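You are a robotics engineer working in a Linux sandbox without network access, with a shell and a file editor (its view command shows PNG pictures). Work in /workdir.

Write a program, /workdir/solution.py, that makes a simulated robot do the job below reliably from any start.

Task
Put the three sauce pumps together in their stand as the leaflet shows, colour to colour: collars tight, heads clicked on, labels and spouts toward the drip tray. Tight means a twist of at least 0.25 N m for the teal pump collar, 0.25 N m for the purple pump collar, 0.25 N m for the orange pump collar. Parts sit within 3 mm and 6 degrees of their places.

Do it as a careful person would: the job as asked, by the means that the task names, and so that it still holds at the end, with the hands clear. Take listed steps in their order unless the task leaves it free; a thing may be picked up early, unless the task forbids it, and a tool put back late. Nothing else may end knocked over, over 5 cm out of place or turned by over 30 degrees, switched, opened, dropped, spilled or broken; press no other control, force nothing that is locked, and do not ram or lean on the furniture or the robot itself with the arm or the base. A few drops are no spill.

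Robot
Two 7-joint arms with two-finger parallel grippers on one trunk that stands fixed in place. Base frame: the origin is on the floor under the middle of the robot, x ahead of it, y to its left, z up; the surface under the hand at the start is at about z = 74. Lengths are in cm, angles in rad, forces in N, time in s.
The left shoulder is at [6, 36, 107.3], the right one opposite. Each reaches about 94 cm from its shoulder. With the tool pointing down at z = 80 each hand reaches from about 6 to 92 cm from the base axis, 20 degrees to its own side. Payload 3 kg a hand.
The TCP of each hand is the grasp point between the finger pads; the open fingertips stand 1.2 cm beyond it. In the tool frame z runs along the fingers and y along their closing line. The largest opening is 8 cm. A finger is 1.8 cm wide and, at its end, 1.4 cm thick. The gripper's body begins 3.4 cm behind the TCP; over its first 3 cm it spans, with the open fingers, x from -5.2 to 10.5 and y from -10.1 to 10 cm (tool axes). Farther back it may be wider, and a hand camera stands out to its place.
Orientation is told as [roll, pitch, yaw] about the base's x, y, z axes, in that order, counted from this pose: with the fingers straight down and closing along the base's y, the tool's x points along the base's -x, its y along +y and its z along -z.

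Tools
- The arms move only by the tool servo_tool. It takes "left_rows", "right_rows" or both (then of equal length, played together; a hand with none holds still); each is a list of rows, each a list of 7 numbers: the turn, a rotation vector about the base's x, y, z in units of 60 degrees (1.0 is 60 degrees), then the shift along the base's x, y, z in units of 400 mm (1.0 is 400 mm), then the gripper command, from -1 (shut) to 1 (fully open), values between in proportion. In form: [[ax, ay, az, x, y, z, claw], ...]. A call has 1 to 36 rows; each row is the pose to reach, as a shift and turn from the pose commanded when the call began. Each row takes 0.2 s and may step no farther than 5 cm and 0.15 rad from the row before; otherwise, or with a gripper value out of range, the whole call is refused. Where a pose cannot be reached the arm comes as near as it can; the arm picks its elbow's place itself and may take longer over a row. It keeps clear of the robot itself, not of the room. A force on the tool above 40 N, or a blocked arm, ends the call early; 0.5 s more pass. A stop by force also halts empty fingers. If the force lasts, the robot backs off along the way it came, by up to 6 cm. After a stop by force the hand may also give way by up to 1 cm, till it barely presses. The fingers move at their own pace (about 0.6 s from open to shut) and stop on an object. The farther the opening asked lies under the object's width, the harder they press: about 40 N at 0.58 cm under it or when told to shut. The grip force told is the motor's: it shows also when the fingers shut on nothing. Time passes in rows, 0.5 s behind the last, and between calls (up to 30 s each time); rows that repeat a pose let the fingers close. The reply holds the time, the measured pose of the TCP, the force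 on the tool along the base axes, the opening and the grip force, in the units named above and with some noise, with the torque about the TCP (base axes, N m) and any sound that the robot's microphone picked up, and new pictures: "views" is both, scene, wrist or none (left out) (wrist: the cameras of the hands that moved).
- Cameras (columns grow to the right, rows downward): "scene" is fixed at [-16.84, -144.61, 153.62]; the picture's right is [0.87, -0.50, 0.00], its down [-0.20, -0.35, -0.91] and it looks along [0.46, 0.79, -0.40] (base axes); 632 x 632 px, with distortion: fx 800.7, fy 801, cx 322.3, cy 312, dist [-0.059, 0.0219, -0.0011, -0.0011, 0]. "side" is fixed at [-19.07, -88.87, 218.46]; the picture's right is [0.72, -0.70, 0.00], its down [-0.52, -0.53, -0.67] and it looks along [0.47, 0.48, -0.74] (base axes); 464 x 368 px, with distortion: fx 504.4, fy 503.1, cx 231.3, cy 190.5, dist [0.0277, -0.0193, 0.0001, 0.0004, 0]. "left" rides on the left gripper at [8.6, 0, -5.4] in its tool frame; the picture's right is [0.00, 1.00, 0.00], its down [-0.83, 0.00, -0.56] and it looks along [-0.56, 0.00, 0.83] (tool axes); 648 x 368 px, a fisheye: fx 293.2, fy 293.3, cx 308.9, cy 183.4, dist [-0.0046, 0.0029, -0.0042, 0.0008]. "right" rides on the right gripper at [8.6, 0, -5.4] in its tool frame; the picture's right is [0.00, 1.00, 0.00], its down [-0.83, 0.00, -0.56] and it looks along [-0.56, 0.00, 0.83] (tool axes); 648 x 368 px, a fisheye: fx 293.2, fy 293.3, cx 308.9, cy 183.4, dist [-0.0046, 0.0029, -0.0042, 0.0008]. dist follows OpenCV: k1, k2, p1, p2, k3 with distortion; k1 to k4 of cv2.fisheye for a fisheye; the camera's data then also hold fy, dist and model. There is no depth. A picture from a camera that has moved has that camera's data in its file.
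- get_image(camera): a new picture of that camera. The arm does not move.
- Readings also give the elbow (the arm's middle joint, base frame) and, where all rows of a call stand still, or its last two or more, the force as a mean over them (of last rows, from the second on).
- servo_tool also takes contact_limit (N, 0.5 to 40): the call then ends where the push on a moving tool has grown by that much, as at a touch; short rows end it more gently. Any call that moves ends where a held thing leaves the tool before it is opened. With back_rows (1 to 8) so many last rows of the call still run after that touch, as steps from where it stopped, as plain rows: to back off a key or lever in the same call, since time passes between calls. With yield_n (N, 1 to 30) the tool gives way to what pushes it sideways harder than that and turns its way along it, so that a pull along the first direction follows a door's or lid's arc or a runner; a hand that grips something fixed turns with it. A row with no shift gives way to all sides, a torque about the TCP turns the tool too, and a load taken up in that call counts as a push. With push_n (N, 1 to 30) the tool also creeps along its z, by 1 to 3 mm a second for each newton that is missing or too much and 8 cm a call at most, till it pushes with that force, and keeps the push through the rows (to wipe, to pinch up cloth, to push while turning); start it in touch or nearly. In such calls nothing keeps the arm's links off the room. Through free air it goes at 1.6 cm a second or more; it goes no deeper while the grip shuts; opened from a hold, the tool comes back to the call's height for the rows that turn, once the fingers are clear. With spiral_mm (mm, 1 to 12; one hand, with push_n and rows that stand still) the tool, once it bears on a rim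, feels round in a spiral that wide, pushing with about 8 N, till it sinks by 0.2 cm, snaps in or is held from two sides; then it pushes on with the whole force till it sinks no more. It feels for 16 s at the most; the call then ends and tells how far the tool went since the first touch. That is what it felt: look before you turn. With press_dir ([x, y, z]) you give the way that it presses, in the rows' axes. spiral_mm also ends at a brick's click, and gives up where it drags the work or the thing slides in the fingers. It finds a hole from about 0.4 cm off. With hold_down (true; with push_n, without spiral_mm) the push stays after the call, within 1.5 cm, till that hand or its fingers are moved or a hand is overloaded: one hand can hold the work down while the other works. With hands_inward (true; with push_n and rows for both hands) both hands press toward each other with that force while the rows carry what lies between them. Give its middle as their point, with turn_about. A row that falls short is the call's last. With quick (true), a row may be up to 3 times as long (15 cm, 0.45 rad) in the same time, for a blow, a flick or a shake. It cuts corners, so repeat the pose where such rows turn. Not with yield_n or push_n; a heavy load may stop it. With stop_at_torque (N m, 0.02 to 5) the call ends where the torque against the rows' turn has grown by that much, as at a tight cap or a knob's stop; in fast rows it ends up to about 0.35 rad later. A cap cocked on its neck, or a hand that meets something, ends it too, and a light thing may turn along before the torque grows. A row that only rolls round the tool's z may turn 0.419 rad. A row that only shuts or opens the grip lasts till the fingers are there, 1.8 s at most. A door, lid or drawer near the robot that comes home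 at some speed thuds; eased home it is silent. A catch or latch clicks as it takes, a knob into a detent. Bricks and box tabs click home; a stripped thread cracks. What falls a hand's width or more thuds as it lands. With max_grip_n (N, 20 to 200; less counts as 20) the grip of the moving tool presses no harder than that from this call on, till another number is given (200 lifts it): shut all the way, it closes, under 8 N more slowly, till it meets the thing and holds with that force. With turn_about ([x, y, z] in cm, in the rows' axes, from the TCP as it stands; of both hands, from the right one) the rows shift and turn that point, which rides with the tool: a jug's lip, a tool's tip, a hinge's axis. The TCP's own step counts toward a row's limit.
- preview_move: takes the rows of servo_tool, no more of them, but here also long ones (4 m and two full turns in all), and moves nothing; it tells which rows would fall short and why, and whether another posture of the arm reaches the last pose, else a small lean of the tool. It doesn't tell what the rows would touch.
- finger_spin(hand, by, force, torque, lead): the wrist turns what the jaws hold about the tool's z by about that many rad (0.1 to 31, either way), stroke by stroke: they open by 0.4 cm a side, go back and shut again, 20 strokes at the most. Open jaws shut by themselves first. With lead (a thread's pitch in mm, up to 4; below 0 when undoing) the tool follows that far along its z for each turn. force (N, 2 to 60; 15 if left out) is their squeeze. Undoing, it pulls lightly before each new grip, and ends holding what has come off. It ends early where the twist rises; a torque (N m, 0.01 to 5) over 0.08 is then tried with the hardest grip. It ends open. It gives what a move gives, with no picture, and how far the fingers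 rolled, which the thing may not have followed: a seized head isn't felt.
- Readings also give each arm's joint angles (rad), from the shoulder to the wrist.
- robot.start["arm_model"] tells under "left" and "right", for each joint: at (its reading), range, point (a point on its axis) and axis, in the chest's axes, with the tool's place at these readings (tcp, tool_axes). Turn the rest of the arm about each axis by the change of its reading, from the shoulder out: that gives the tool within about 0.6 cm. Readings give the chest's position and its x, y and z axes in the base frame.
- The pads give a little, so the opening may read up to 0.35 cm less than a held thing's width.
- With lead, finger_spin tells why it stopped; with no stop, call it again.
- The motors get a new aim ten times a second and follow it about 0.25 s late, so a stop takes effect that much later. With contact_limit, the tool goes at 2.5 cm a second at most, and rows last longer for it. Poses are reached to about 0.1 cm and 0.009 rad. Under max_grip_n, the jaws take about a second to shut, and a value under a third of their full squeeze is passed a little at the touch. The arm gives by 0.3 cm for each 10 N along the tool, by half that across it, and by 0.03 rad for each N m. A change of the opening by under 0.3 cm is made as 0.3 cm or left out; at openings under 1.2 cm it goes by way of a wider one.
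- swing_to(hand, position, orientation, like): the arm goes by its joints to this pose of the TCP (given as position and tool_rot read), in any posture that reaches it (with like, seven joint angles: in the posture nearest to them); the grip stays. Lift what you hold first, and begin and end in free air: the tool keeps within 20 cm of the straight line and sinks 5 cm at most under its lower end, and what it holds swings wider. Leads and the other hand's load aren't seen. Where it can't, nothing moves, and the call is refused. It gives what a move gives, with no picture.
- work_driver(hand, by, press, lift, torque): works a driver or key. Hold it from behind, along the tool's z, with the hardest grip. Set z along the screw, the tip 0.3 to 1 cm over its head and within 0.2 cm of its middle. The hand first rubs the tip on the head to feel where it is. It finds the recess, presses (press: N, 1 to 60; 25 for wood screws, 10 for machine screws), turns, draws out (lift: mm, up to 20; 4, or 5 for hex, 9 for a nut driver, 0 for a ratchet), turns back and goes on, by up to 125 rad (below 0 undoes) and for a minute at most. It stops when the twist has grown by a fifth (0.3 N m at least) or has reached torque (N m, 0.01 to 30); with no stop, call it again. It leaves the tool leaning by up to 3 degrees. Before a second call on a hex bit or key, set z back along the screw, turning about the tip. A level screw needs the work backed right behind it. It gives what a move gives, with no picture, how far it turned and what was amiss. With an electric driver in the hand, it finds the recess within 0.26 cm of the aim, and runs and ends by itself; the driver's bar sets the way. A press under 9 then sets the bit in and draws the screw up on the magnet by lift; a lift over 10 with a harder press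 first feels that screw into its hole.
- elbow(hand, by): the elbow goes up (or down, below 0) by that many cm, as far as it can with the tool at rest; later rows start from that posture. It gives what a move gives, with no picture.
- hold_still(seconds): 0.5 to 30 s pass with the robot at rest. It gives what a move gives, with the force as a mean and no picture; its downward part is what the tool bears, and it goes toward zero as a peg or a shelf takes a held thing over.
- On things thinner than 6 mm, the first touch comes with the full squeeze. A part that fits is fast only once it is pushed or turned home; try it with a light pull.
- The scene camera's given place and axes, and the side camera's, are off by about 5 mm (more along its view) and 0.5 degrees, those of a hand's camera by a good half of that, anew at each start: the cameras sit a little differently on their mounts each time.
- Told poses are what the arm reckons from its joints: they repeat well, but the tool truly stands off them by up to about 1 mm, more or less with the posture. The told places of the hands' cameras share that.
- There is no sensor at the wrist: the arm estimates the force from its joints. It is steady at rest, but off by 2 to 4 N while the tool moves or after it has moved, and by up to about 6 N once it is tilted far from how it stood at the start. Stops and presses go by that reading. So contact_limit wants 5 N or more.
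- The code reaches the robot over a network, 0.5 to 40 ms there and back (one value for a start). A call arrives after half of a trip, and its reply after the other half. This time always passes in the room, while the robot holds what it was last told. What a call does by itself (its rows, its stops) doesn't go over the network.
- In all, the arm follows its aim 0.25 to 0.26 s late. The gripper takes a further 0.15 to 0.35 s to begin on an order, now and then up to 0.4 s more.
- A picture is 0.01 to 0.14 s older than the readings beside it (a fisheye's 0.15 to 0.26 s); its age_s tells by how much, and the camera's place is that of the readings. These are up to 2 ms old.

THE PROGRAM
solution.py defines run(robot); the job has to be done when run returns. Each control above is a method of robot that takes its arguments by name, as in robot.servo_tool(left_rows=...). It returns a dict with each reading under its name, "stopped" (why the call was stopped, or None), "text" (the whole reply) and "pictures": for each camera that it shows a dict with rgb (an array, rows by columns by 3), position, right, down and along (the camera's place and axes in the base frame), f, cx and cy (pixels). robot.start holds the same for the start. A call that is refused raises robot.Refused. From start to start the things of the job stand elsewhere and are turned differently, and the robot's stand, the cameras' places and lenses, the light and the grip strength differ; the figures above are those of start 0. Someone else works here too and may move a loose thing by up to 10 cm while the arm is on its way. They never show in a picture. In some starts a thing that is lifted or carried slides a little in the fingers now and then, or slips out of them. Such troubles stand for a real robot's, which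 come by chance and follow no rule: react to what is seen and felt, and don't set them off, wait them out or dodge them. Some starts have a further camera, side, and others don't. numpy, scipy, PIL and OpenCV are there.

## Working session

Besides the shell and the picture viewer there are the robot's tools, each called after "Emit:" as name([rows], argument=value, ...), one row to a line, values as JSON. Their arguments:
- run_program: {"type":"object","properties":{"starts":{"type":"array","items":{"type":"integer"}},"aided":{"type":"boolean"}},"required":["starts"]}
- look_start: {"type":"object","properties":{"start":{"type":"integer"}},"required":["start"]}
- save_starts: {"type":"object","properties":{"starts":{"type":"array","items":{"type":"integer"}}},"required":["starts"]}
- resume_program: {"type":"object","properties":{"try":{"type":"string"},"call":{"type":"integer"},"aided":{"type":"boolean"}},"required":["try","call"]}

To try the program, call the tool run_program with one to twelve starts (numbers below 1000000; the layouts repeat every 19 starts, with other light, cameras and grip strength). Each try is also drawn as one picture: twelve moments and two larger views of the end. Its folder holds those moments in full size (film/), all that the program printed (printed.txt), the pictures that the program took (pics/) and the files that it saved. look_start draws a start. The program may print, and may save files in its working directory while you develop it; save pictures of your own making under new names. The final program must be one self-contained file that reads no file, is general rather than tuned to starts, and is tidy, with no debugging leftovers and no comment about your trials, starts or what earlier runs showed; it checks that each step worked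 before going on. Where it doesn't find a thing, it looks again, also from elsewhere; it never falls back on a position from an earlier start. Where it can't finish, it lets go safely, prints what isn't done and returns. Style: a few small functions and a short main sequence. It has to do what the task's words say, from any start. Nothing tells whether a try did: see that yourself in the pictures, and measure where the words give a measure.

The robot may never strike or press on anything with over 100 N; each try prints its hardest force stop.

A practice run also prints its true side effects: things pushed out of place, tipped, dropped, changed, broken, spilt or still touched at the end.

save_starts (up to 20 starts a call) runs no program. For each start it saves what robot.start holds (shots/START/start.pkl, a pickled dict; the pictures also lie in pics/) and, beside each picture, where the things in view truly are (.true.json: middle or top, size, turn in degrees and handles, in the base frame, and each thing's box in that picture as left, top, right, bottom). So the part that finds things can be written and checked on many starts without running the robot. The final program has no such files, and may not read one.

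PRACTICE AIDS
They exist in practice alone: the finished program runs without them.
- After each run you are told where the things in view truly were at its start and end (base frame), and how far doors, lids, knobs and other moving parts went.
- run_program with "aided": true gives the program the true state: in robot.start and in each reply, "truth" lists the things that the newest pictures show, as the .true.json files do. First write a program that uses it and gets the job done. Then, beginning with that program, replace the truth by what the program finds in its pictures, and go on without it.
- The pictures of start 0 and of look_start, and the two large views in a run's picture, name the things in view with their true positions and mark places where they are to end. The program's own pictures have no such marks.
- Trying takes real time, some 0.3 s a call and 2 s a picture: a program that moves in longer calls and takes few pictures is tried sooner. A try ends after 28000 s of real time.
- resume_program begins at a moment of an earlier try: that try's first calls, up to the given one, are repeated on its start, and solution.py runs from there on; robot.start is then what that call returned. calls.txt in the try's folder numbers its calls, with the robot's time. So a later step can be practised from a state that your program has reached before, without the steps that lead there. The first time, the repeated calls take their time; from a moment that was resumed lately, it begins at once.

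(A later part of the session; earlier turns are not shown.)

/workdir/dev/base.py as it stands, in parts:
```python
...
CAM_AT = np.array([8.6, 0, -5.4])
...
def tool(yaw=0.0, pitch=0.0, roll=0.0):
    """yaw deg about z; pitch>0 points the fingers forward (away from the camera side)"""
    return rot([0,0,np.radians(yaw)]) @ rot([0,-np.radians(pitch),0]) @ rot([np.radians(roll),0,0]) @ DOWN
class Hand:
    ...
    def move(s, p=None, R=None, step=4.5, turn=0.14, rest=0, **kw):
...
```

View /workdir/tmp/a.png

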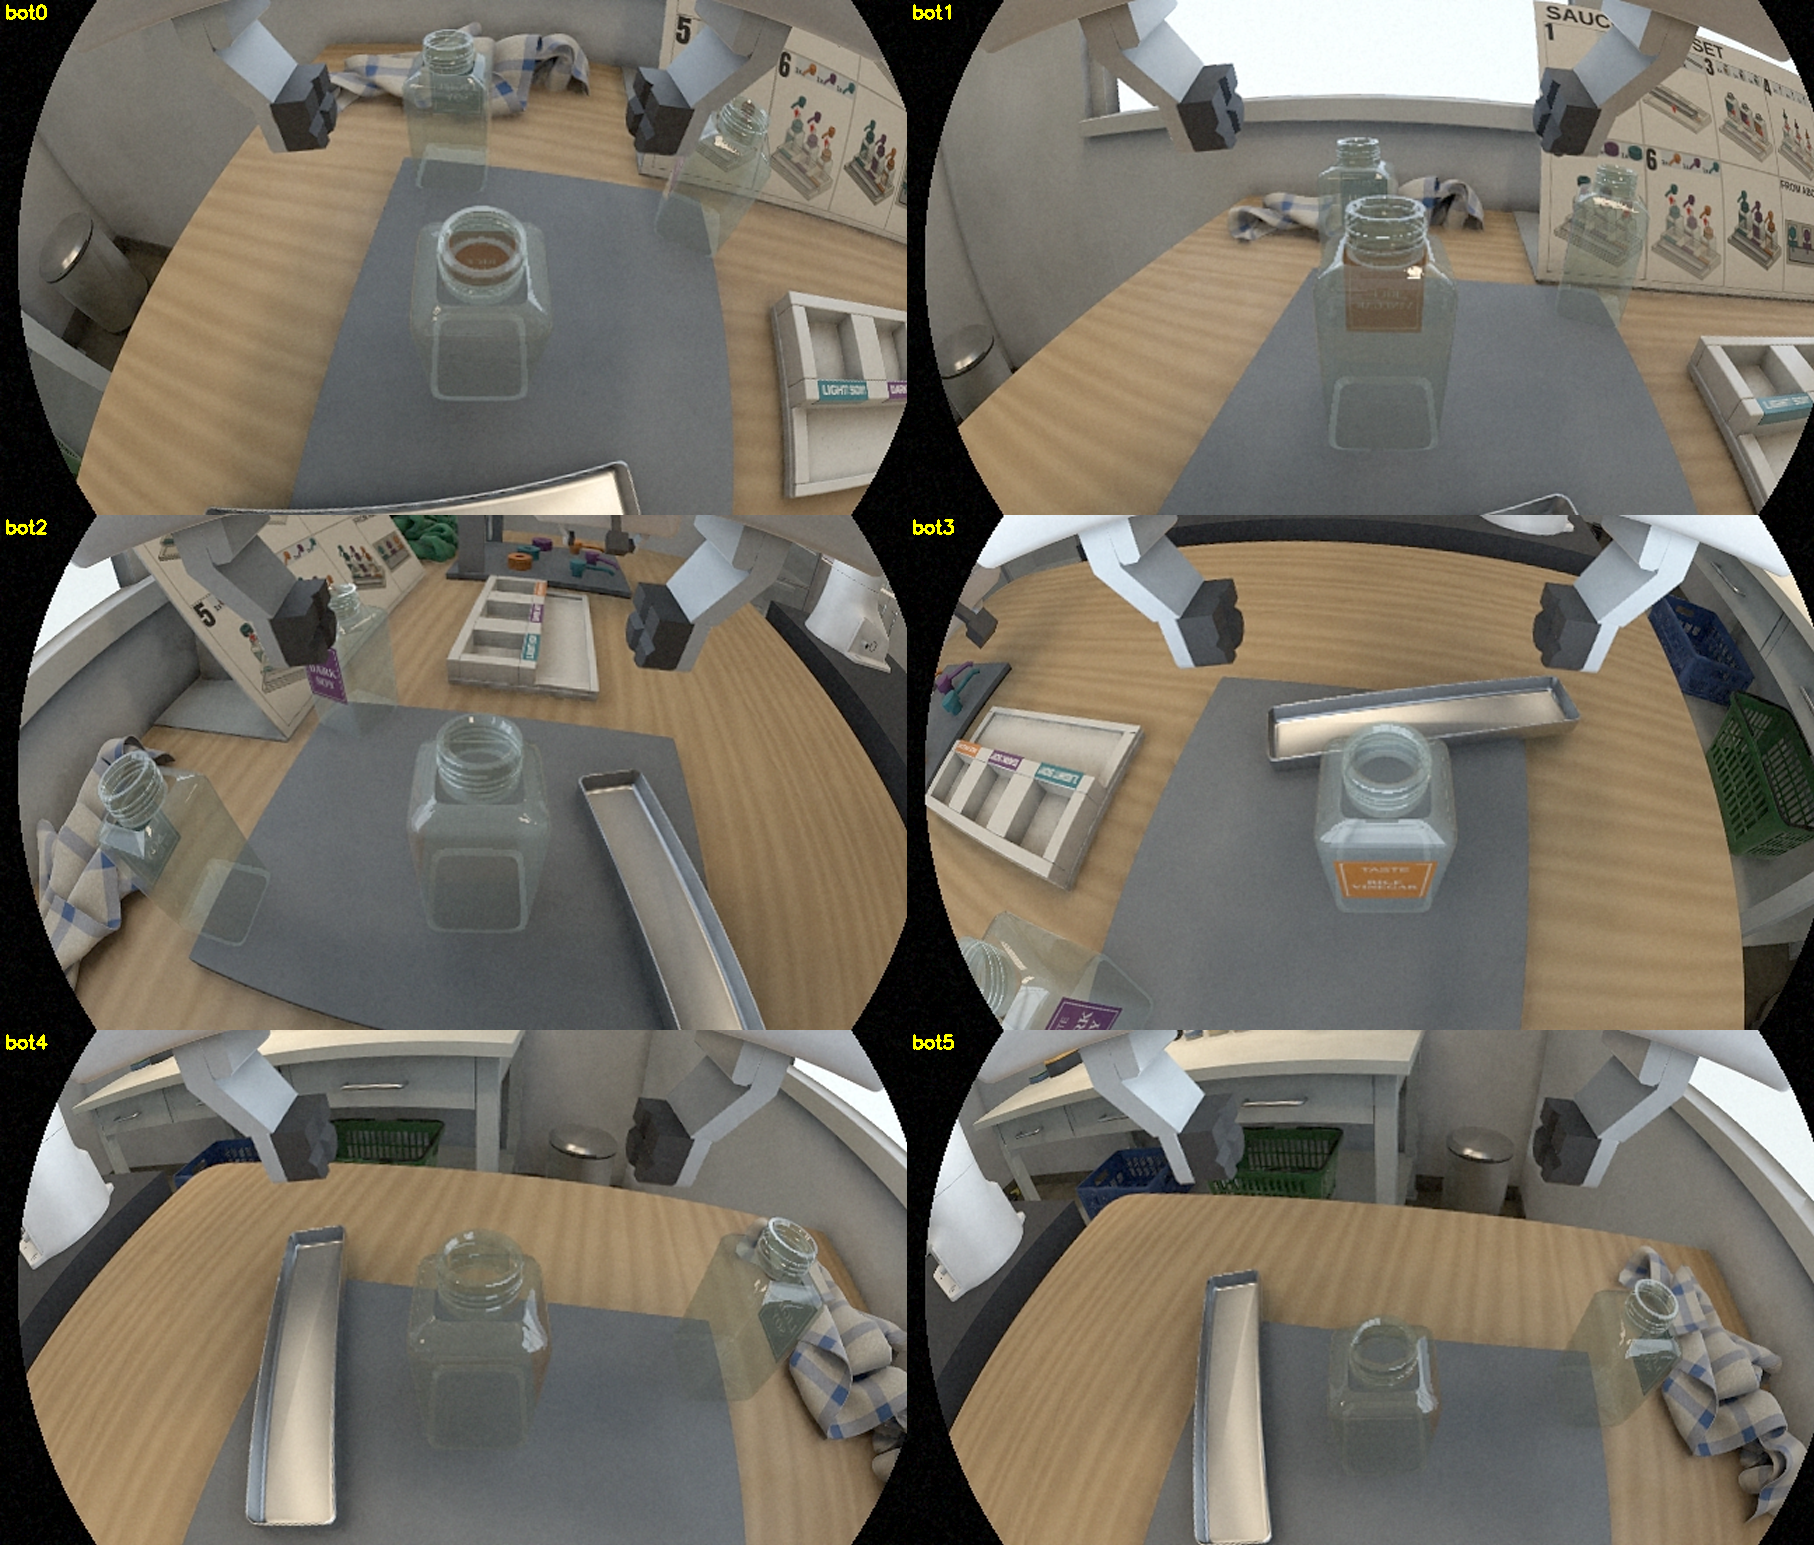

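View /workdir/tmp/b.png

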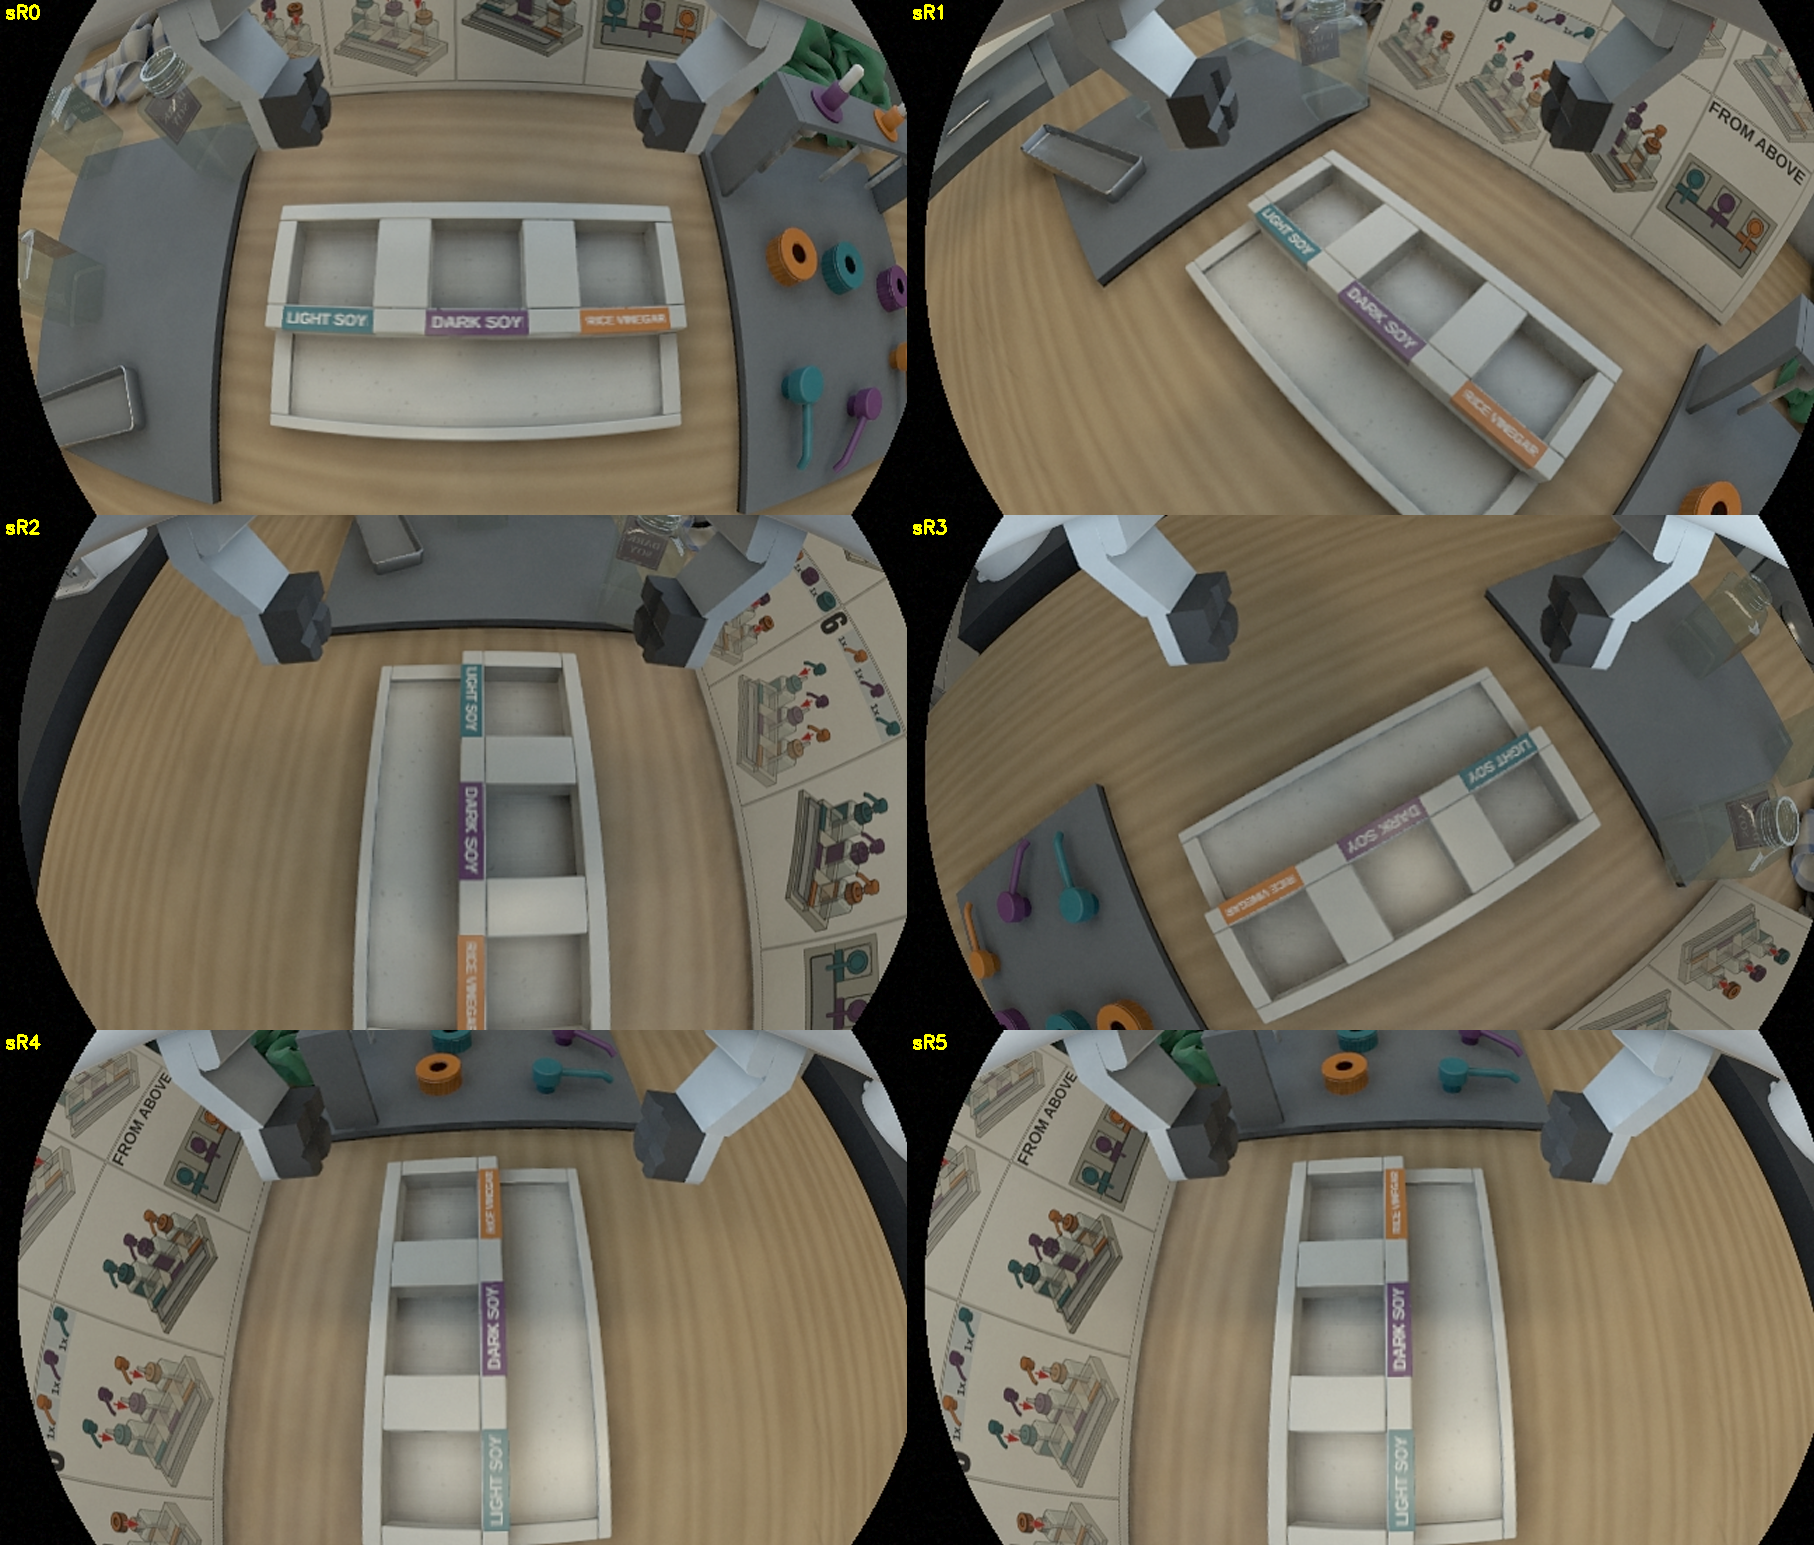

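```bash
cd /workdir && cat > dev/ex8.py <<'E'
def run(robot):
    t0=time.time()
    L,H = Hand(robot,'left'),Hand(robot,'right')
    truth={t['name']:t for t in robot.start['truth']}
    pb=truth['grey parts board']['centre']
    S=np.array(truth['pump stand']['centre']) if 'pump stand' in truth else np.array([67,-4,75.5])
    S[2]=74
    out=[]
    def shot(h,cam,yaw,pitch,tag):
        R=tool(yaw,pitch); p=S+np.array(cam)-R@CAM_AT
        h.move(p,R,rest=2)
        pic=h.pic(); pic['tag']=tag; pic['q']=h.q; pic['t']=h.last['time']; out.append(pic)
        print(tag,np.round(h.p-p,2),h.last['time'],round(time.time()-t0,1))
    L.move([45,45,105])
    for k,(cam,yaw,pitch) in enumerate([((-13,-30,25),0,-10),((-2,-47,25),75,-5),((0,-30,28),0,-25),((-2,-15,26),-75,-8),
                                        ((-17,-2,19),0,10),((-6,8,24),-70,-12),((-3,-12,23),80,-5),((7,-8,25),150,-15)]):
        shot(H,cam,yaw,pitch,f'R{k}')
    r=robot.preview_move(right_rows=[[0,0,-1.5,0,0,0,1],[0,0,-2.5,0.5,0,-0.2,1],[0,0,-2.5,0.0,0.0,0.0,1]]); print({k:v for k,v in r.items() if k!='pictures'},time.time()-t0)
    H.move([45,-50,105],tool())
    for k,(cam,yaw,pitch) in enumerate([((-17,2,19),0,10),((-6,-8,24),70,-12),((-3,12,23),-80,-5),((7,8,25),-150,-15),
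                                        ((15,33,28),-180,-10),((4,52,27),-90,0),((-20,31,30),0,-15),((-7,31,27),0,-5),((3,13,28),85,-3)]):
        shot(L,cam,yaw,pitch,f'L{k}')
    pickle.dump(out,open('survey.pkl','wb'))
E
cat dev/base.py dev/ex8.py > solution.py
```

```text
(no output)
```

Emit:
run_program(starts=[22,25,26,21], aided=true)

```text
start 22: the program ran to its end; ended at 65 s after 37 calls; force stops 0; side effects: none; picture: runs/011_start22/film.png
truly, at the start (base frame, cm): teal tasting bottle middle [85.4, 31.7, 80.6], turned -12.0 degrees; teal pump tube middle [82.8, -41.8, 82.8], turned 90.0 degrees; purple tasting bottle middle [73.0, 15.8, 80.6], turned -174.0 degrees; purple pump tube middle [82.8, -26.2, 82.8], turned 90.0 degrees; orange tasting bottle middle [73.6, 45.6, 76.6], turned -158.0 degrees; orange pump tube middle [82.8, -34.0, 82.8], turned 90.0 degrees; steel drip tray middle [64.3, 26.3, 76.0], turned -89.0 degrees; teal pump collar middle [73.2, -44.7, 76.2], turned -49.0 degrees; teal pump head middle [75.2, -32.4, 76.5], turned -2.0 degrees; purple pump collar middle [66.2, -47.2, 75.7], turned 73.0 degrees; purple pump head middle [65.3, -33.3, 76.5], turned 34.0 degrees; orange pump collar middle [73.2, -21.3, 76.0], turned 106.0 degrees; orange pump head middle [64.0, -41.8, 76.5], turned -90.0 degrees; pump stand middle [72.0, -4.0, 75.5], turned -90.0 degrees; grey bottle board middle [73.3, 26.4, 74.6], turned -89.0 degrees; grey parts board middle [72.3, -34.0, 79.6], turned -90.0 degrees
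truly, at the end (base frame, cm): teal tasting bottle middle [85.4, 31.7, 80.6], turned -12.0 degrees; teal pump tube middle [82.8, -41.8, 82.8], turned 90.0 degrees; purple tasting bottle middle [73.0, 15.8, 80.6], turned -174.0 degrees; purple pump tube middle [82.8, -26.2, 82.8], turned 90.0 degrees; orange tasting bottle middle [73.6, 45.6, 76.6], turned -158.0 degrees; orange pump tube middle [82.8, -34.0, 82.8], turned 90.0 degrees; steel drip tray middle [64.3, 26.3, 76.0], turned -89.0 degrees; teal pump collar middle [73.2, -44.7, 76.2], turned -49.0 degrees; teal pump head middle [75.2, -32.4, 76.5], turned -2.0 degrees; purple pump collar middle [66.2, -47.2, 75.7], turned 73.0 degrees; purple pump head middle [65.3, -33.3, 76.5], turned 34.0 degrees; orange pump collar middle [73.2, -21.3, 76.0], turned 106.0 degrees; orange pump head middle [64.0, -41.8, 76.5], turned -90.0 degrees; grey bottle board middle [73.3, 26.4, 74.6], turned -89.0 degrees; pump stand middle [72.0, -4.0, 75.5], turned -90.0 degrees; pump leaflet middle [100.0, -5.1, 87.3], turned -89.0 degrees
0.6], 'size': [5.2, 5.2, 10.8], 'yaw': -12.0, 'tilt': 0, 'foot_top_z': [75.2, 86.0]}, {'name': 'teal pump tube', 'centre': [82.8, -41.8, 82.8], 'size': [2.8, 2.8, 12.8], 'yaw': 90.0, 'tilt': 0, 'foot_top_z': [76.4, 89.2]}, {'name': 'purple tasting bottle', 'centre': [73.0, 15.8, 80.6], 'size': [5.2, 5.2, 10.8], 'yaw': -174.0, 'tilt': 0, 'foot_top_z': [75.2, 86.0]}, {'name': 'purple pump tube', 'centre': [82.8, -26.2, 82.8], 'size': [2.8, 2.8, 12.8], 'yaw': 90.0, 'tilt': 0, 'foot_top_z': [76.4, 89.2]}, {'name': 'orange tasting bottle', 'centre': [73.6, 45.6, 76.6], 'size': [5.2, 5.2, 10.8], 'yaw': -158.0, 'tilt': 90, 'foot_top_z': [74.0, 79.2]}, {'name': 'orange pump tube', 'centre': [82.8, -34.0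, 82.8], 'size': [2.8, 2.8, 12.8], 'yaw': 90.0, 'tilt': 0, 'foot_top_z': [76.4, 89.2]}, {'name': 'steel drip tray', 'centre': [64.3, 26.3, 76.0], 'size': [22.0, 4.7, 1.6], 'yaw': -89.0, 'tilt': 0, 'foot_top_z': [75.2, 76.8]}, {'name': 'teal pump collar', 'centre': [73.2, -44.7, 76.2], 'size': [4.0, 3.9, 2.0], 'yaw': -49.0, 'tilt': 0, 'foot_top_z': [75.2, 77.2]}, {'name': 'teal pump head', 'centre': [75.2, -32.4, 76.5], 'size': [2.6, 7.3, 2.6], 'yaw': -2.0, 'tilt': 0, 'foot_top_z': [75.2, 77.8]}, {'name': 'purple pump collar', 'centre': [66.2, -47.2, 75.7], 'size': [4.0, 3.9, 2.0], 'yaw': 73.0, 'tilt': 25, 'foot_top_z': [73.8, 77.7]}, {'name': 'purple pump head', 'centre': [65.3, -33.3, 76.5], 'size': [2.6, 7.3, 2.6], 'yaw': 34.0, 'tilt': 0, 'foot_top_z': [75.2, 77.8]}, {'name': 'orange pump collar', 'centre': [73.2, -21.3, 76.0], 'size': [4.0, 3.9, 2.0], 'yaw': 106.0, 'tilt': 38, 'foot_top_z': [73.7, 78.2]}, {'name': 'orange pump head', 'centre': [64.0, -41.8, 76.5], 'size': [2.6, 7.3, 2.6], 'yaw': -90.0, 'tilt': 0, 'foot_top_z': [75.2, 77.8]}, {'name': 'pump stand', 'centre': [72.0, -4.0, 75.5], 'size': [25.0, 13.8, 3.0], 'yaw': -90.0, 'tilt': 0, 'foot_top_z': [74.0, 77.0]}, {'name': 'pump leaflet', 'centre': [100.0, -5.1, 87.3], 'size': [42.0, 19.3, 26.5], 'yaw': -89.0, 'tilt': 0, 'foot_top_z': [74.0, 100.5]}, {'name': 'grey parts board', 'centre': [72.3, -34.0, 79.6], 'size': [24.0, 29.0, 11.2], 'yaw': -90.0, 'tilt': 0, 'foot_top_z': [74.0, 85.2]}]} 74.63957262039185
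L0 [-0.03  0.1   0.03] 38.8 91.4
L1 [-0.02 -0.04  0.02] 41.9 99.2
L2 [-0.02  0.   -0.01] 47.0 108.1
L3 [-0.03 -0.02  0.02] 50.2 115.3
L4 [ 0.05  0.01 -0.04] 52.5 121.8
L5 [-0.05  0.04  0.02] 56.1 128.0
L6 [0.01 0.03 0.03] 59.8 135.0
L7 [ 0.06 -0.09 -0.08] 61.6 138.7
L8 [-0.02  0.02  0.08] 64.9 146.0

start 25: the program ran to its end; ended at 65 s after 37 calls; force stops 0; side effects: none; picture: runs/011_start25/film.png
truly, at the start (base frame, cm): teal tasting bottle middle [77.0, 17.2, 80.6], turned 137.0 degrees; teal pump tube middle [77.8, -41.8, 82.8], turned 90.0 degrees; purple tasting bottle middle [66.3, 24.7, 80.6], turned 59.0 degrees; purple pump tube middle [77.8, -26.2, 82.8], turned 90.0 degrees; orange tasting bottle middle [79.2, 45.5, 76.6], turned 8.0 degrees; orange pump tube middle [77.8, -34.0, 82.8], turned 90.0 degrees; steel drip tray middle [55.2, 32.5, 76.0], turned -97.0 degrees; teal pump collar middle [66.6, -33.5, 76.2], turned -31.0 degrees; teal pump head middle [62.7, -18.8, 74.9], turned -167.0 degrees; purple pump collar middle [69.8, -41.8, 76.2], turned 90.0 degrees; purple pump head middle [58.9, -34.0, 76.5], turned -90.0 degrees; orange pump collar middle [72.4, -21.4, 76.0], turned -46.0 degrees; orange pump head middle [61.4, -42.1, 76.5], turned -90.0 degrees; grey bottle board middle [67.2, 27.2, 74.6], turned -97.0 degrees; pump stand middle [67.0, -4.0, 75.5], turned -90.0 degrees; grey parts board middle [67.3, -34.0, 79.6], turned -90.0 degrees
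truly, at the end (base frame, cm): teal tasting bottle middle [77.0, 17.2, 80.6], turned 137.0 degrees; teal pump tube middle [77.8, -41.8, 82.8], turned 90.0 degrees; purple tasting bottle middle [66.3, 24.7, 80.6], turned 59.0 degrees; purple pump tube middle [77.8, -26.2, 82.8], turned 90.0 degrees; orange tasting bottle middle [79.2, 45.5, 76.6], turned 8.0 degrees; orange pump tube middle [77.8, -34.0, 82.8], turned 90.0 degrees; steel drip tray middle [55.2, 32.5, 76.0], turned -97.0 degrees; teal pump collar middle [66.6, -33.5, 76.2], turned -31.0 degrees; teal pump head middle [62.7, -18.8, 74.9], turned -167.0 degrees; purple pump collar middle [69.8, -41.8, 76.2], turned 90.0 degrees; purple pump head middle [58.9, -34.0, 76.5], turned -90.0 degrees; orange pump collar middle [72.4, -21.4, 76.0], turned -46.0 degrees; orange pump head middle [61.4, -42.1, 76.5], turned -90.0 degrees; grey bottle board middle [67.2, 27.2, 74.6], turned -97.0 degrees; pump stand middle [67.0, -4.0, 75.5], turned -90.0 degrees; pump leaflet middle [95.3, -2.6, 87.3], turned -90.0 degrees
7.2, 80.6], 'size': [5.2, 5.2, 10.8], 'yaw': 137.0, 'tilt': 0, 'foot_top_z': [75.2, 86.0]}, {'name': 'teal pump tube', 'centre': [77.8, -41.8, 82.8], 'size': [2.8, 2.8, 12.8], 'yaw': 90.0, 'tilt': 0, 'foot_top_z': [76.4, 89.2]}, {'name': 'purple tasting bottle', 'centre': [66.3, 24.7, 80.6], 'size': [5.2, 5.2, 10.8], 'yaw': 59.0, 'tilt': 0, 'foot_top_z': [75.2, 86.0]}, {'name': 'purple pump tube', 'centre': [77.8, -26.2, 82.8], 'size': [2.8, 2.8, 12.8], 'yaw': 90.0, 'tilt': 0, 'foot_top_z': [76.4, 89.2]}, {'name': 'orange tasting bottle', 'centre': [79.2, 45.5, 76.6], 'size': [5.2, 5.2, 10.8], 'yaw': 8.0, 'tilt': 90, 'foot_top_z': [74.0, 79.2]}, {'name': 'orange pump tube', 'centre': [77.8, -34.0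, 82.8], 'size': [2.8, 2.8, 12.8], 'yaw': 90.0, 'tilt': 0, 'foot_top_z': [76.4, 89.2]}, {'name': 'steel drip tray', 'centre': [55.2, 32.5, 76.0], 'size': [22.0, 4.7, 1.6], 'yaw': -97.0, 'tilt': 0, 'foot_top_z': [75.2, 76.8]}, {'name': 'teal pump collar', 'centre': [66.6, -33.5, 76.2], 'size': [4.0, 3.9, 2.0], 'yaw': -31.0, 'tilt': 0, 'foot_top_z': [75.2, 77.2]}, {'name': 'teal pump head', 'centre': [62.7, -18.8, 74.9], 'size': [2.6, 7.3, 2.6], 'yaw': -167.0, 'tilt': 92, 'foot_top_z': [73.0, 76.8]}, {'name': 'purple pump collar', 'centre': [69.8, -41.8, 76.2], 'size': [4.0, 3.9, 2.0], 'yaw': 90.0, 'tilt': 0, 'foot_top_z': [75.2, 77.2]}, {'name': 'purple pump head', 'centre': [58.9, -34.0, 76.5], 'size': [2.6, 7.3, 2.6], 'yaw': -90.0, 'tilt': 0, 'foot_top_z': [75.2, 77.8]}, {'name': 'orange pump collar', 'centre': [72.4, -21.4, 76.0], 'size': [4.0, 3.9, 2.0], 'yaw': -46.0, 'tilt': 39, 'foot_top_z': [73.5, 78.5]}, {'name': 'orange pump head', 'centre': [61.4, -42.1, 76.5], 'size': [2.6, 7.3, 2.6], 'yaw': -90.0, 'tilt': 0, 'foot_top_z': [75.2, 77.8]}, {'name': 'pump stand', 'centre': [67.0, -4.0, 75.5], 'size': [25.0, 13.8, 3.0], 'yaw': -90.0, 'tilt': 0, 'foot_top_z': [74.0, 77.0]}, {'name': 'pump leaflet', 'centre': [95.3, -2.6, 87.3], 'size': [42.0, 19.3, 26.5], 'yaw': -90.0, 'tilt': 0, 'foot_top_z': [74.0, 100.5]}, {'name': 'grey parts board', 'centre': [67.3, -34.0, 79.6], 'size': [24.0, 29.0, 11.2], 'yaw': -90.0, 'tilt': 0, 'foot_top_z': [74.0, 85.2]}]} 75.49480319023132
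L0 [0.05 0.04 0.04] 39.0 92.1
L1 [-0.09 -0.01 -0.01] 42.1 99.6
L2 [ 0.04 -0.01  0.05] 47.2 109.2
L3 [ 0.02  0.01 -0.04] 50.4 116.1
L4 [-0.03  0.02  0.08] 52.7 122.3
L5 [ 0.01 -0.05 -0.09] 56.2 128.7
L6 [0.   0.03 0.04] 60.0 136.0
L7 [-0.05 -0.02  0.01] 61.7 140.1
L8 [ 0.04 -0.02 -0.05] 65.0 147.9

start 26: the program ran to its end; ended at 64 s after 37 calls; force stops 0; side effects: none; picture: runs/011_start26/film.png
truly, at the start (base frame, cm): teal tasting bottle middle [71.7, 10.2, 79.1], turned 90.0 degrees; teal pump tube middle [77.8, -41.8, 82.8], turned 90.0 degrees; purple tasting bottle middle [68.3, 46.0, 76.6], turned 3.0 degrees; purple pump tube middle [77.8, -26.2, 82.8], turned 90.0 degrees; orange tasting bottle middle [80.5, 34.9, 80.6], turned -163.0 degrees; orange pump tube middle [77.8, -34.0, 82.8], turned 90.0 degrees; steel drip tray middle [52.8, 31.5, 76.0], turned -23.0 degrees; teal pump collar middle [69.4, -37.1, 76.2], turned -105.0 degrees; teal pump head middle [58.9, -26.2, 76.5], turned -90.0 degrees; purple pump collar middle [70.4, -44.3, 76.2], turned -111.0 degrees; purple pump head middle [60.0, -34.5, 76.5], turned 84.0 degrees; orange pump collar middle [66.6, -26.2, 76.2], turned 67.0 degrees; orange pump head middle [59.0, -41.8, 76.5], turned -90.0 degrees; grey parts board middle [67.3, -34.0, 79.6], turned -90.0 degrees; pump stand middle [67.0, -4.0, 75.5], turned -90.0 degrees
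truly, at the end (base frame, cm): teal tasting bottle middle [71.7, 10.2, 79.1], turned 90.0 degrees; teal pump tube middle [77.8, -41.8, 82.8], turned 90.0 degrees; purple tasting bottle middle [68.3, 46.0, 76.6], turned 3.0 degrees; purple pump tube middle [77.8, -26.2, 82.8], turned 90.0 degrees; orange tasting bottle middle [80.5, 34.9, 80.6], turned -163.0 degrees; orange pump tube middle [77.8, -34.0, 82.8], turned 90.0 degrees; steel drip tray middle [52.8, 31.5, 76.0], turned -23.0 degrees; teal pump collar middle [69.4, -37.1, 76.2], turned -105.0 degrees; teal pump head middle [58.9, -26.2, 76.5], turned -90.0 degrees; purple pump collar middle [70.4, -44.3, 76.2], turned -111.0 degrees; purple pump head middle [60.0, -34.5, 76.5], turned 84.0 degrees; orange pump collar middle [66.6, -26.2, 76.2], turned 67.0 degrees; orange pump head middle [59.0, -41.8, 76.5], turned -90.0 degrees; grey bottle board middle [67.8, 26.5, 74.6], turned -87.0 degrees; pump stand middle [67.0, -4.0, 75.5], turned -90.0 degrees; pump leaflet middle [95.2, -3.8, 87.3], turned -90.0 degrees
9.1], 'size': [5.2, 5.2, 10.8], 'yaw': 90.0, 'tilt': 62, 'foot_top_z': [73.9, 84.3]}, {'name': 'teal pump tube', 'centre': [77.8, -41.8, 82.8], 'size': [2.8, 2.8, 12.8], 'yaw': 90.0, 'tilt': 0, 'foot_top_z': [76.4, 89.2]}, {'name': 'purple tasting bottle', 'centre': [68.3, 46.0, 76.6], 'size': [5.2, 5.2, 10.8], 'yaw': 3.0, 'tilt': 90, 'foot_top_z': [74.0, 79.2]}, {'name': 'purple pump tube', 'centre': [77.8, -26.2, 82.8], 'size': [2.8, 2.8, 12.8], 'yaw': 90.0, 'tilt': 0, 'foot_top_z': [76.4, 89.2]}, {'name': 'orange tasting bottle', 'centre': [80.5, 34.9, 80.6], 'size': [5.2, 5.2, 10.8], 'yaw': -163.0, 'tilt': 0, 'foot_top_z': [75.2, 86.0]}, {'name': 'orange pump tube', 'centre': [77.8, -34.0,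 82.8], 'size': [2.8, 2.8, 12.8], 'yaw': 90.0, 'tilt': 0, 'foot_top_z': [76.4, 89.2]}, {'name': 'steel drip tray', 'centre': [52.8, 31.5, 76.0], 'size': [22.0, 4.7, 1.6], 'yaw': -23.0, 'tilt': 6, 'foot_top_z': [74.0, 77.9]}, {'name': 'teal pump collar', 'centre': [69.4, -37.1, 76.2], 'size': [4.0, 3.9, 2.0], 'yaw': -105.0, 'tilt': 0, 'foot_top_z': [75.2, 77.2]}, {'name': 'teal pump head', 'centre': [58.9, -26.2, 76.5], 'size': [2.6, 7.3, 2.6], 'yaw': -90.0, 'tilt': 0, 'foot_top_z': [75.2, 77.8]}, {'name': 'purple pump collar', 'centre': [70.4, -44.3, 76.2], 'size': [4.0, 3.9, 2.0], 'yaw': -111.0, 'tilt': 0, 'foot_top_z': [75.2, 77.2]}, {'name': 'purple pump head', 'centre': [60.0, -34.5, 76.5], 'size': [2.6, 7.3, 2.6], 'yaw': 84.0, 'tilt': 0, 'foot_top_z': [75.2, 77.8]}, {'name': 'orange pump collar', 'centre': [66.6, -26.2, 76.2], 'size': [4.0, 3.9, 2.0], 'yaw': 67.0, 'tilt': 0, 'foot_top_z': [75.2, 77.2]}, {'name': 'orange pump head', 'centre': [59.0, -41.8, 76.5], 'size': [2.6, 7.3, 2.6], 'yaw': -90.0, 'tilt': 0, 'foot_top_z': [75.2, 77.8]}, {'name': 'pump stand', 'centre': [67.0, -4.0, 75.5], 'size': [25.0, 13.8, 3.0], 'yaw': -90.0, 'tilt': 0, 'foot_top_z': [74.0, 77.0]}, {'name': 'pump leaflet', 'centre': [95.2, -3.8, 87.3], 'size': [42.0, 19.3, 26.5], 'yaw': -90.0, 'tilt': 0, 'foot_top_z': [74.0, 100.5]}, {'name': 'grey parts board', 'centre': [67.3, -34.0, 79.6], 'size': [24.0, 29.0, 11.2], 'yaw': -90.0, 'tilt': 0, 'foot_top_z': [74.0, 85.2]}]} 71.93107032775879
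L0 [ 0.04  0.01 -0.03] 37.5 87.7
L1 [-0.02 -0.02  0.01] 40.6 95.2
L2 [ 0.03  0.05 -0.01] 45.8 105.0
L3 [ 0.02 -0.02  0.04] 48.9 111.1
L4 [-0.05  0.    0.03] 51.3 117.7
L5 [ 0.05 -0.05 -0.03] 54.8 125.2
L6 [-0.03  0.02  0.  ] 58.6 132.4
L7 [ 0.01  0.01 -0.04] 60.3 136.9
L8 [ 0.02 -0.02  0.02] 63.7 144.4

start 21: the program ran to its end; ended at 62 s after 37 calls; force stops 0; side effects: none; picture: runs/011_start21/film.png
truly, at the start (base frame, cm): teal tasting bottle middle [79.6, 29.6, 80.6], turned 101.0 degrees; teal pump tube middle [77.8, -31.8, 82.8], turned 90.0 degrees; purple tasting bottle middle [69.6, 34.5, 80.6], turned -154.0 degrees; purple pump tube middle [77.8, -16.2, 82.8], turned 90.0 degrees; orange tasting bottle middle [80.0, 38.6, 80.6], turned -169.0 degrees; orange pump tube middle [77.8, -24.0, 82.8], turned 90.0 degrees; steel drip tray middle [52.2, 35.5, 75.9], turned -63.0 degrees; teal pump collar middle [71.9, -23.8, 76.2], turned 67.0 degrees; teal pump head middle [62.4, -16.1, 76.5], turned 26.0 degrees; purple pump collar middle [69.8, -31.8, 76.2], turned 90.0 degrees; purple pump head middle [61.7, -23.4, 76.5], turned 83.0 degrees; orange pump collar middle [68.8, -11.0, 75.8], turned -80.0 degrees; orange pump head middle [61.5, -32.0, 76.5], turned 12.0 degrees; grey bottle board middle [67.3, 36.0, 74.6], turned -90.0 degrees; grey parts board middle [67.3, -24.0, 79.6], turned -90.0 degrees; pump stand middle [67.0, 6.0, 75.5], turned -90.0 degrees
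truly, at the end (base frame, cm): teal tasting bottle middle [79.6, 29.6, 80.6], turned 101.0 degrees; teal pump tube middle [77.8, -31.8, 82.8], turned 90.0 degrees; purple tasting bottle middle [69.6, 34.5, 80.6], turned -154.0 degrees; purple pump tube middle [77.8, -16.2, 82.8], turned 90.0 degrees; orange tasting bottle middle [80.0, 38.6, 80.6], turned -169.0 degrees; orange pump tube middle [77.8, -24.0, 82.8], turned 90.0 degrees; steel drip tray middle [52.2, 35.5, 75.9], turned -63.0 degrees; teal pump collar middle [71.9, -23.8, 76.2], turned 67.0 degrees; teal pump head middle [62.4, -16.1, 76.5], turned 26.0 degrees; purple pump collar middle [69.8, -31.8, 76.2], turned 90.0 degrees; purple pump head middle [61.7, -23.4, 76.5], turned 83.0 degrees; orange pump collar middle [68.8, -11.0, 75.8], turned -80.0 degrees; orange pump head middle [61.5, -32.0, 76.5], turned 12.0 degrees; grey bottle board middle [67.3, 36.0, 74.6], turned -90.0 degrees; pump stand middle [67.0, 6.0, 75.5], turned -90.0 degrees; pump leaflet middle [94.9, 5.9, 87.3], turned -90.0 degrees
: [79.6, 29.6, 80.6], 'size': [5.2, 5.2, 10.8], 'yaw': 101.0, 'tilt': 0, 'foot_top_z': [75.2, 86.0]}, {'name': 'teal pump tube', 'centre': [77.8, -31.8, 82.8], 'size': [2.8, 2.8, 12.8], 'yaw': 90.0, 'tilt': 0, 'foot_top_z': [76.4, 89.2]}, {'name': 'purple tasting bottle', 'centre': [69.6, 34.5, 80.6], 'size': [5.2, 5.2, 10.8], 'yaw': -154.0, 'tilt': 0, 'foot_top_z': [75.2, 86.0]}, {'name': 'purple pump tube', 'centre': [77.8, -16.2, 82.8], 'size': [2.8, 2.8, 12.8], 'yaw': 90.0, 'tilt': 0, 'foot_top_z': [76.4, 89.2]}, {'name': 'orange tasting bottle', 'centre': [80.0, 38.6, 80.6], 'size': [5.2, 5.2, 10.8], 'yaw': -169.0, 'tilt': 0, 'foot_top_z': [75.2, 86.0]}, {'name': 'orange pump tube', 'centre':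 [77.8, -24.0, 82.8], 'size': [2.8, 2.8, 12.8], 'yaw': 90.0, 'tilt': 0, 'foot_top_z': [76.4, 89.2]}, {'name': 'steel drip tray', 'centre': [52.2, 35.5, 75.9], 'size': [22.0, 4.7, 1.6], 'yaw': -63.0, 'tilt': 9, 'foot_top_z': [74.0, 77.8]}, {'name': 'teal pump collar', 'centre': [71.9, -23.8, 76.2], 'size': [4.0, 3.9, 2.0], 'yaw': 67.0, 'tilt': 0, 'foot_top_z': [75.2, 77.2]}, {'name': 'teal pump head', 'centre': [62.4, -16.1, 76.5], 'size': [2.6, 7.3, 2.6], 'yaw': 26.0, 'tilt': 0, 'foot_top_z': [75.2, 77.8]}, {'name': 'purple pump collar', 'centre': [69.8, -31.8, 76.2], 'size': [4.0, 3.9, 2.0], 'yaw': 90.0, 'tilt': 0, 'foot_top_z': [75.2, 77.2]}, {'name': 'purple pump head', 'centre': [61.7, -23.4, 76.5], 'size': [2.6, 7.3, 2.6], 'yaw': 83.0, 'tilt': 0, 'foot_top_z': [75.2, 77.8]}, {'name': 'orange pump collar', 'centre': [68.8, -11.0, 75.8], 'size': [4.0, 3.9, 2.0], 'yaw': -80.0, 'tilt': 28, 'foot_top_z': [73.9, 77.8]}, {'name': 'orange pump head', 'centre': [61.5, -32.0, 76.5], 'size': [2.6, 7.3, 2.6], 'yaw': 12.0, 'tilt': 0, 'foot_top_z': [75.2, 77.8]}, {'name': 'pump stand', 'centre': [67.0, 6.0, 75.5], 'size': [25.0, 13.8, 3.0], 'yaw': -90.0, 'tilt': 0, 'foot_top_z': [74.0, 77.0]}, {'name': 'pump leaflet', 'centre': [94.9, 5.9, 87.3], 'size': [42.0, 19.3, 26.5], 'yaw': -90.0, 'tilt': 0, 'foot_top_z': [74.0, 100.5]}, {'name': 'grey parts board', 'centre': [67.3, -24.0, 79.6], 'size': [24.0, 29.0, 11.2], 'yaw': -90.0, 'tilt': 0, 'foot_top_z': [74.0, 85.2]}]} 69.92042422294617
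L0 [ 0.01 -0.01  0.  ] 36.0 85.3
L1 [0.02 0.03 0.  ] 39.1 93.0
L2 [0.05 0.01 0.06] 44.2 102.9
L3 [-0.06 -0.03 -0.08] 47.4 109.8
L4 [0.   0.03 0.06] 49.7 116.5
L5 [ 0.01 -0.03  0.  ] 53.2 124.5
L6 [0.03 0.01 0.03] 57.0 132.1
L7 [-0.02  0.03 -0.06] 58.7 136.6
L8 [ 0.01 -0.04  0.  ] 62.0 143.8
```

```bash
cd /workdir; ls runs
```

```text
002_start7
003_start0
004_start0
005_start0
006_start0
007_start0
008_start0
009_start0
010_start0
011_start21
011_start22
011_start25
011_start26
```

```bash
cd /workdir && grep -a "^{" runs/011_start21/printed.txt | cut -c1-1500; head -8 runs/011_start21/printed.txt | cut -c1-200; sed -i '/preview_move/d; s/^        print(tag.*/        if np.abs(h.p-p).max()>0.3 or tag=="L8": print(tag,np.round(h.p-p,2),h.last["time"],round(time.time()-t0,1))/' dev/ex8.py; cat dev/base.py dev/ex8.py > solution.py
```

```text
{'stopped': None, 'text': 'right hand would fall short: row 2, 3 (row 2: the arm is stretched; short by 18.1 cm and 0.89 rad; another posture of the arm reaches the last pose)', 'right hand would fall short': 'row 2, 3 (row 2: the arm is stretched; short by 18.1 cm and 0.89 rad; another posture of the arm reaches the last pose)', 'truth': [{'name': 'teal tasting bottle', 'centre': [79.6, 29.6, 80.6], 'size': [5.2, 5.2, 10.8], 'yaw': 101.0, 'tilt': 0, 'foot_top_z': [75.2, 86.0]}, {'name': 'teal pump tube', 'centre': [77.8, -31.8, 82.8], 'size': [2.8, 2.8, 12.8], 'yaw': 90.0, 'tilt': 0, 'foot_top_z': [76.4, 89.2]}, {'name': 'purple tasting bottle', 'centre': [69.6, 34.5, 80.6], 'size': [5.2, 5.2, 10.8], 'yaw': -154.0, 'tilt': 0, 'foot_top_z': [75.2, 86.0]}, {'name': 'purple pump tube', 'centre': [77.8, -16.2, 82.8], 'size': [2.8, 2.8, 12.8], 'yaw': 90.0, 'tilt': 0, 'foot_top_z': [76.4, 89.2]}, {'name': 'orange tasting bottle', 'centre':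 [80.0, 38.6, 80.6], 'size': [5.2, 5.2, 10.8], 'yaw': -169.0, 'tilt': 0, 'foot_top_z': [75.2, 86.0]}, {'name': 'orange pump tube', 'centre': [77.8, -24.0, 82.8], 'size': [2.8, 2.8, 12.8], 'yaw': 90.0, 'tilt': 0, 'foot_top_z': [76.4, 89.2]}, {'name': 'steel drip tray', 'centre': [52.2, 35.5, 75.9], 'size': [22.0, 4.7, 1.6], 'yaw': -63.0, 'tilt': 9, 'foot_top_z': [74.0, 77.8]}, {'name': 'teal pump collar', 'centre': [71.9, -23.8, 76.2], 'size': [4.0, 3.9, 2.0], 'yaw': 67.0, 'tilt': 0, 'foot_top_z': [75.2, 77.2]}, {'name': 'teal pump head', 'centre'
R0 [ 0.01 -0.02 -0.03] 3.5 7.2
R1 [-0.1  -0.   -0.01] 6.6 15.7
R2 [ 0.05 -0.02  0.04] 10.1 24.6
R3 [0.03 0.   0.03] 13.7 34.4
R4 [ 0.02  0.04 -0.11] 17.0 42.4
R5 [-0.   -0.03  0.05] 20.1 51.7
R6 [-0.04  0.03  0.03] 25.2 62.2
R7 [ 0.03 -0.   -0.01] 28.4 69.2
```

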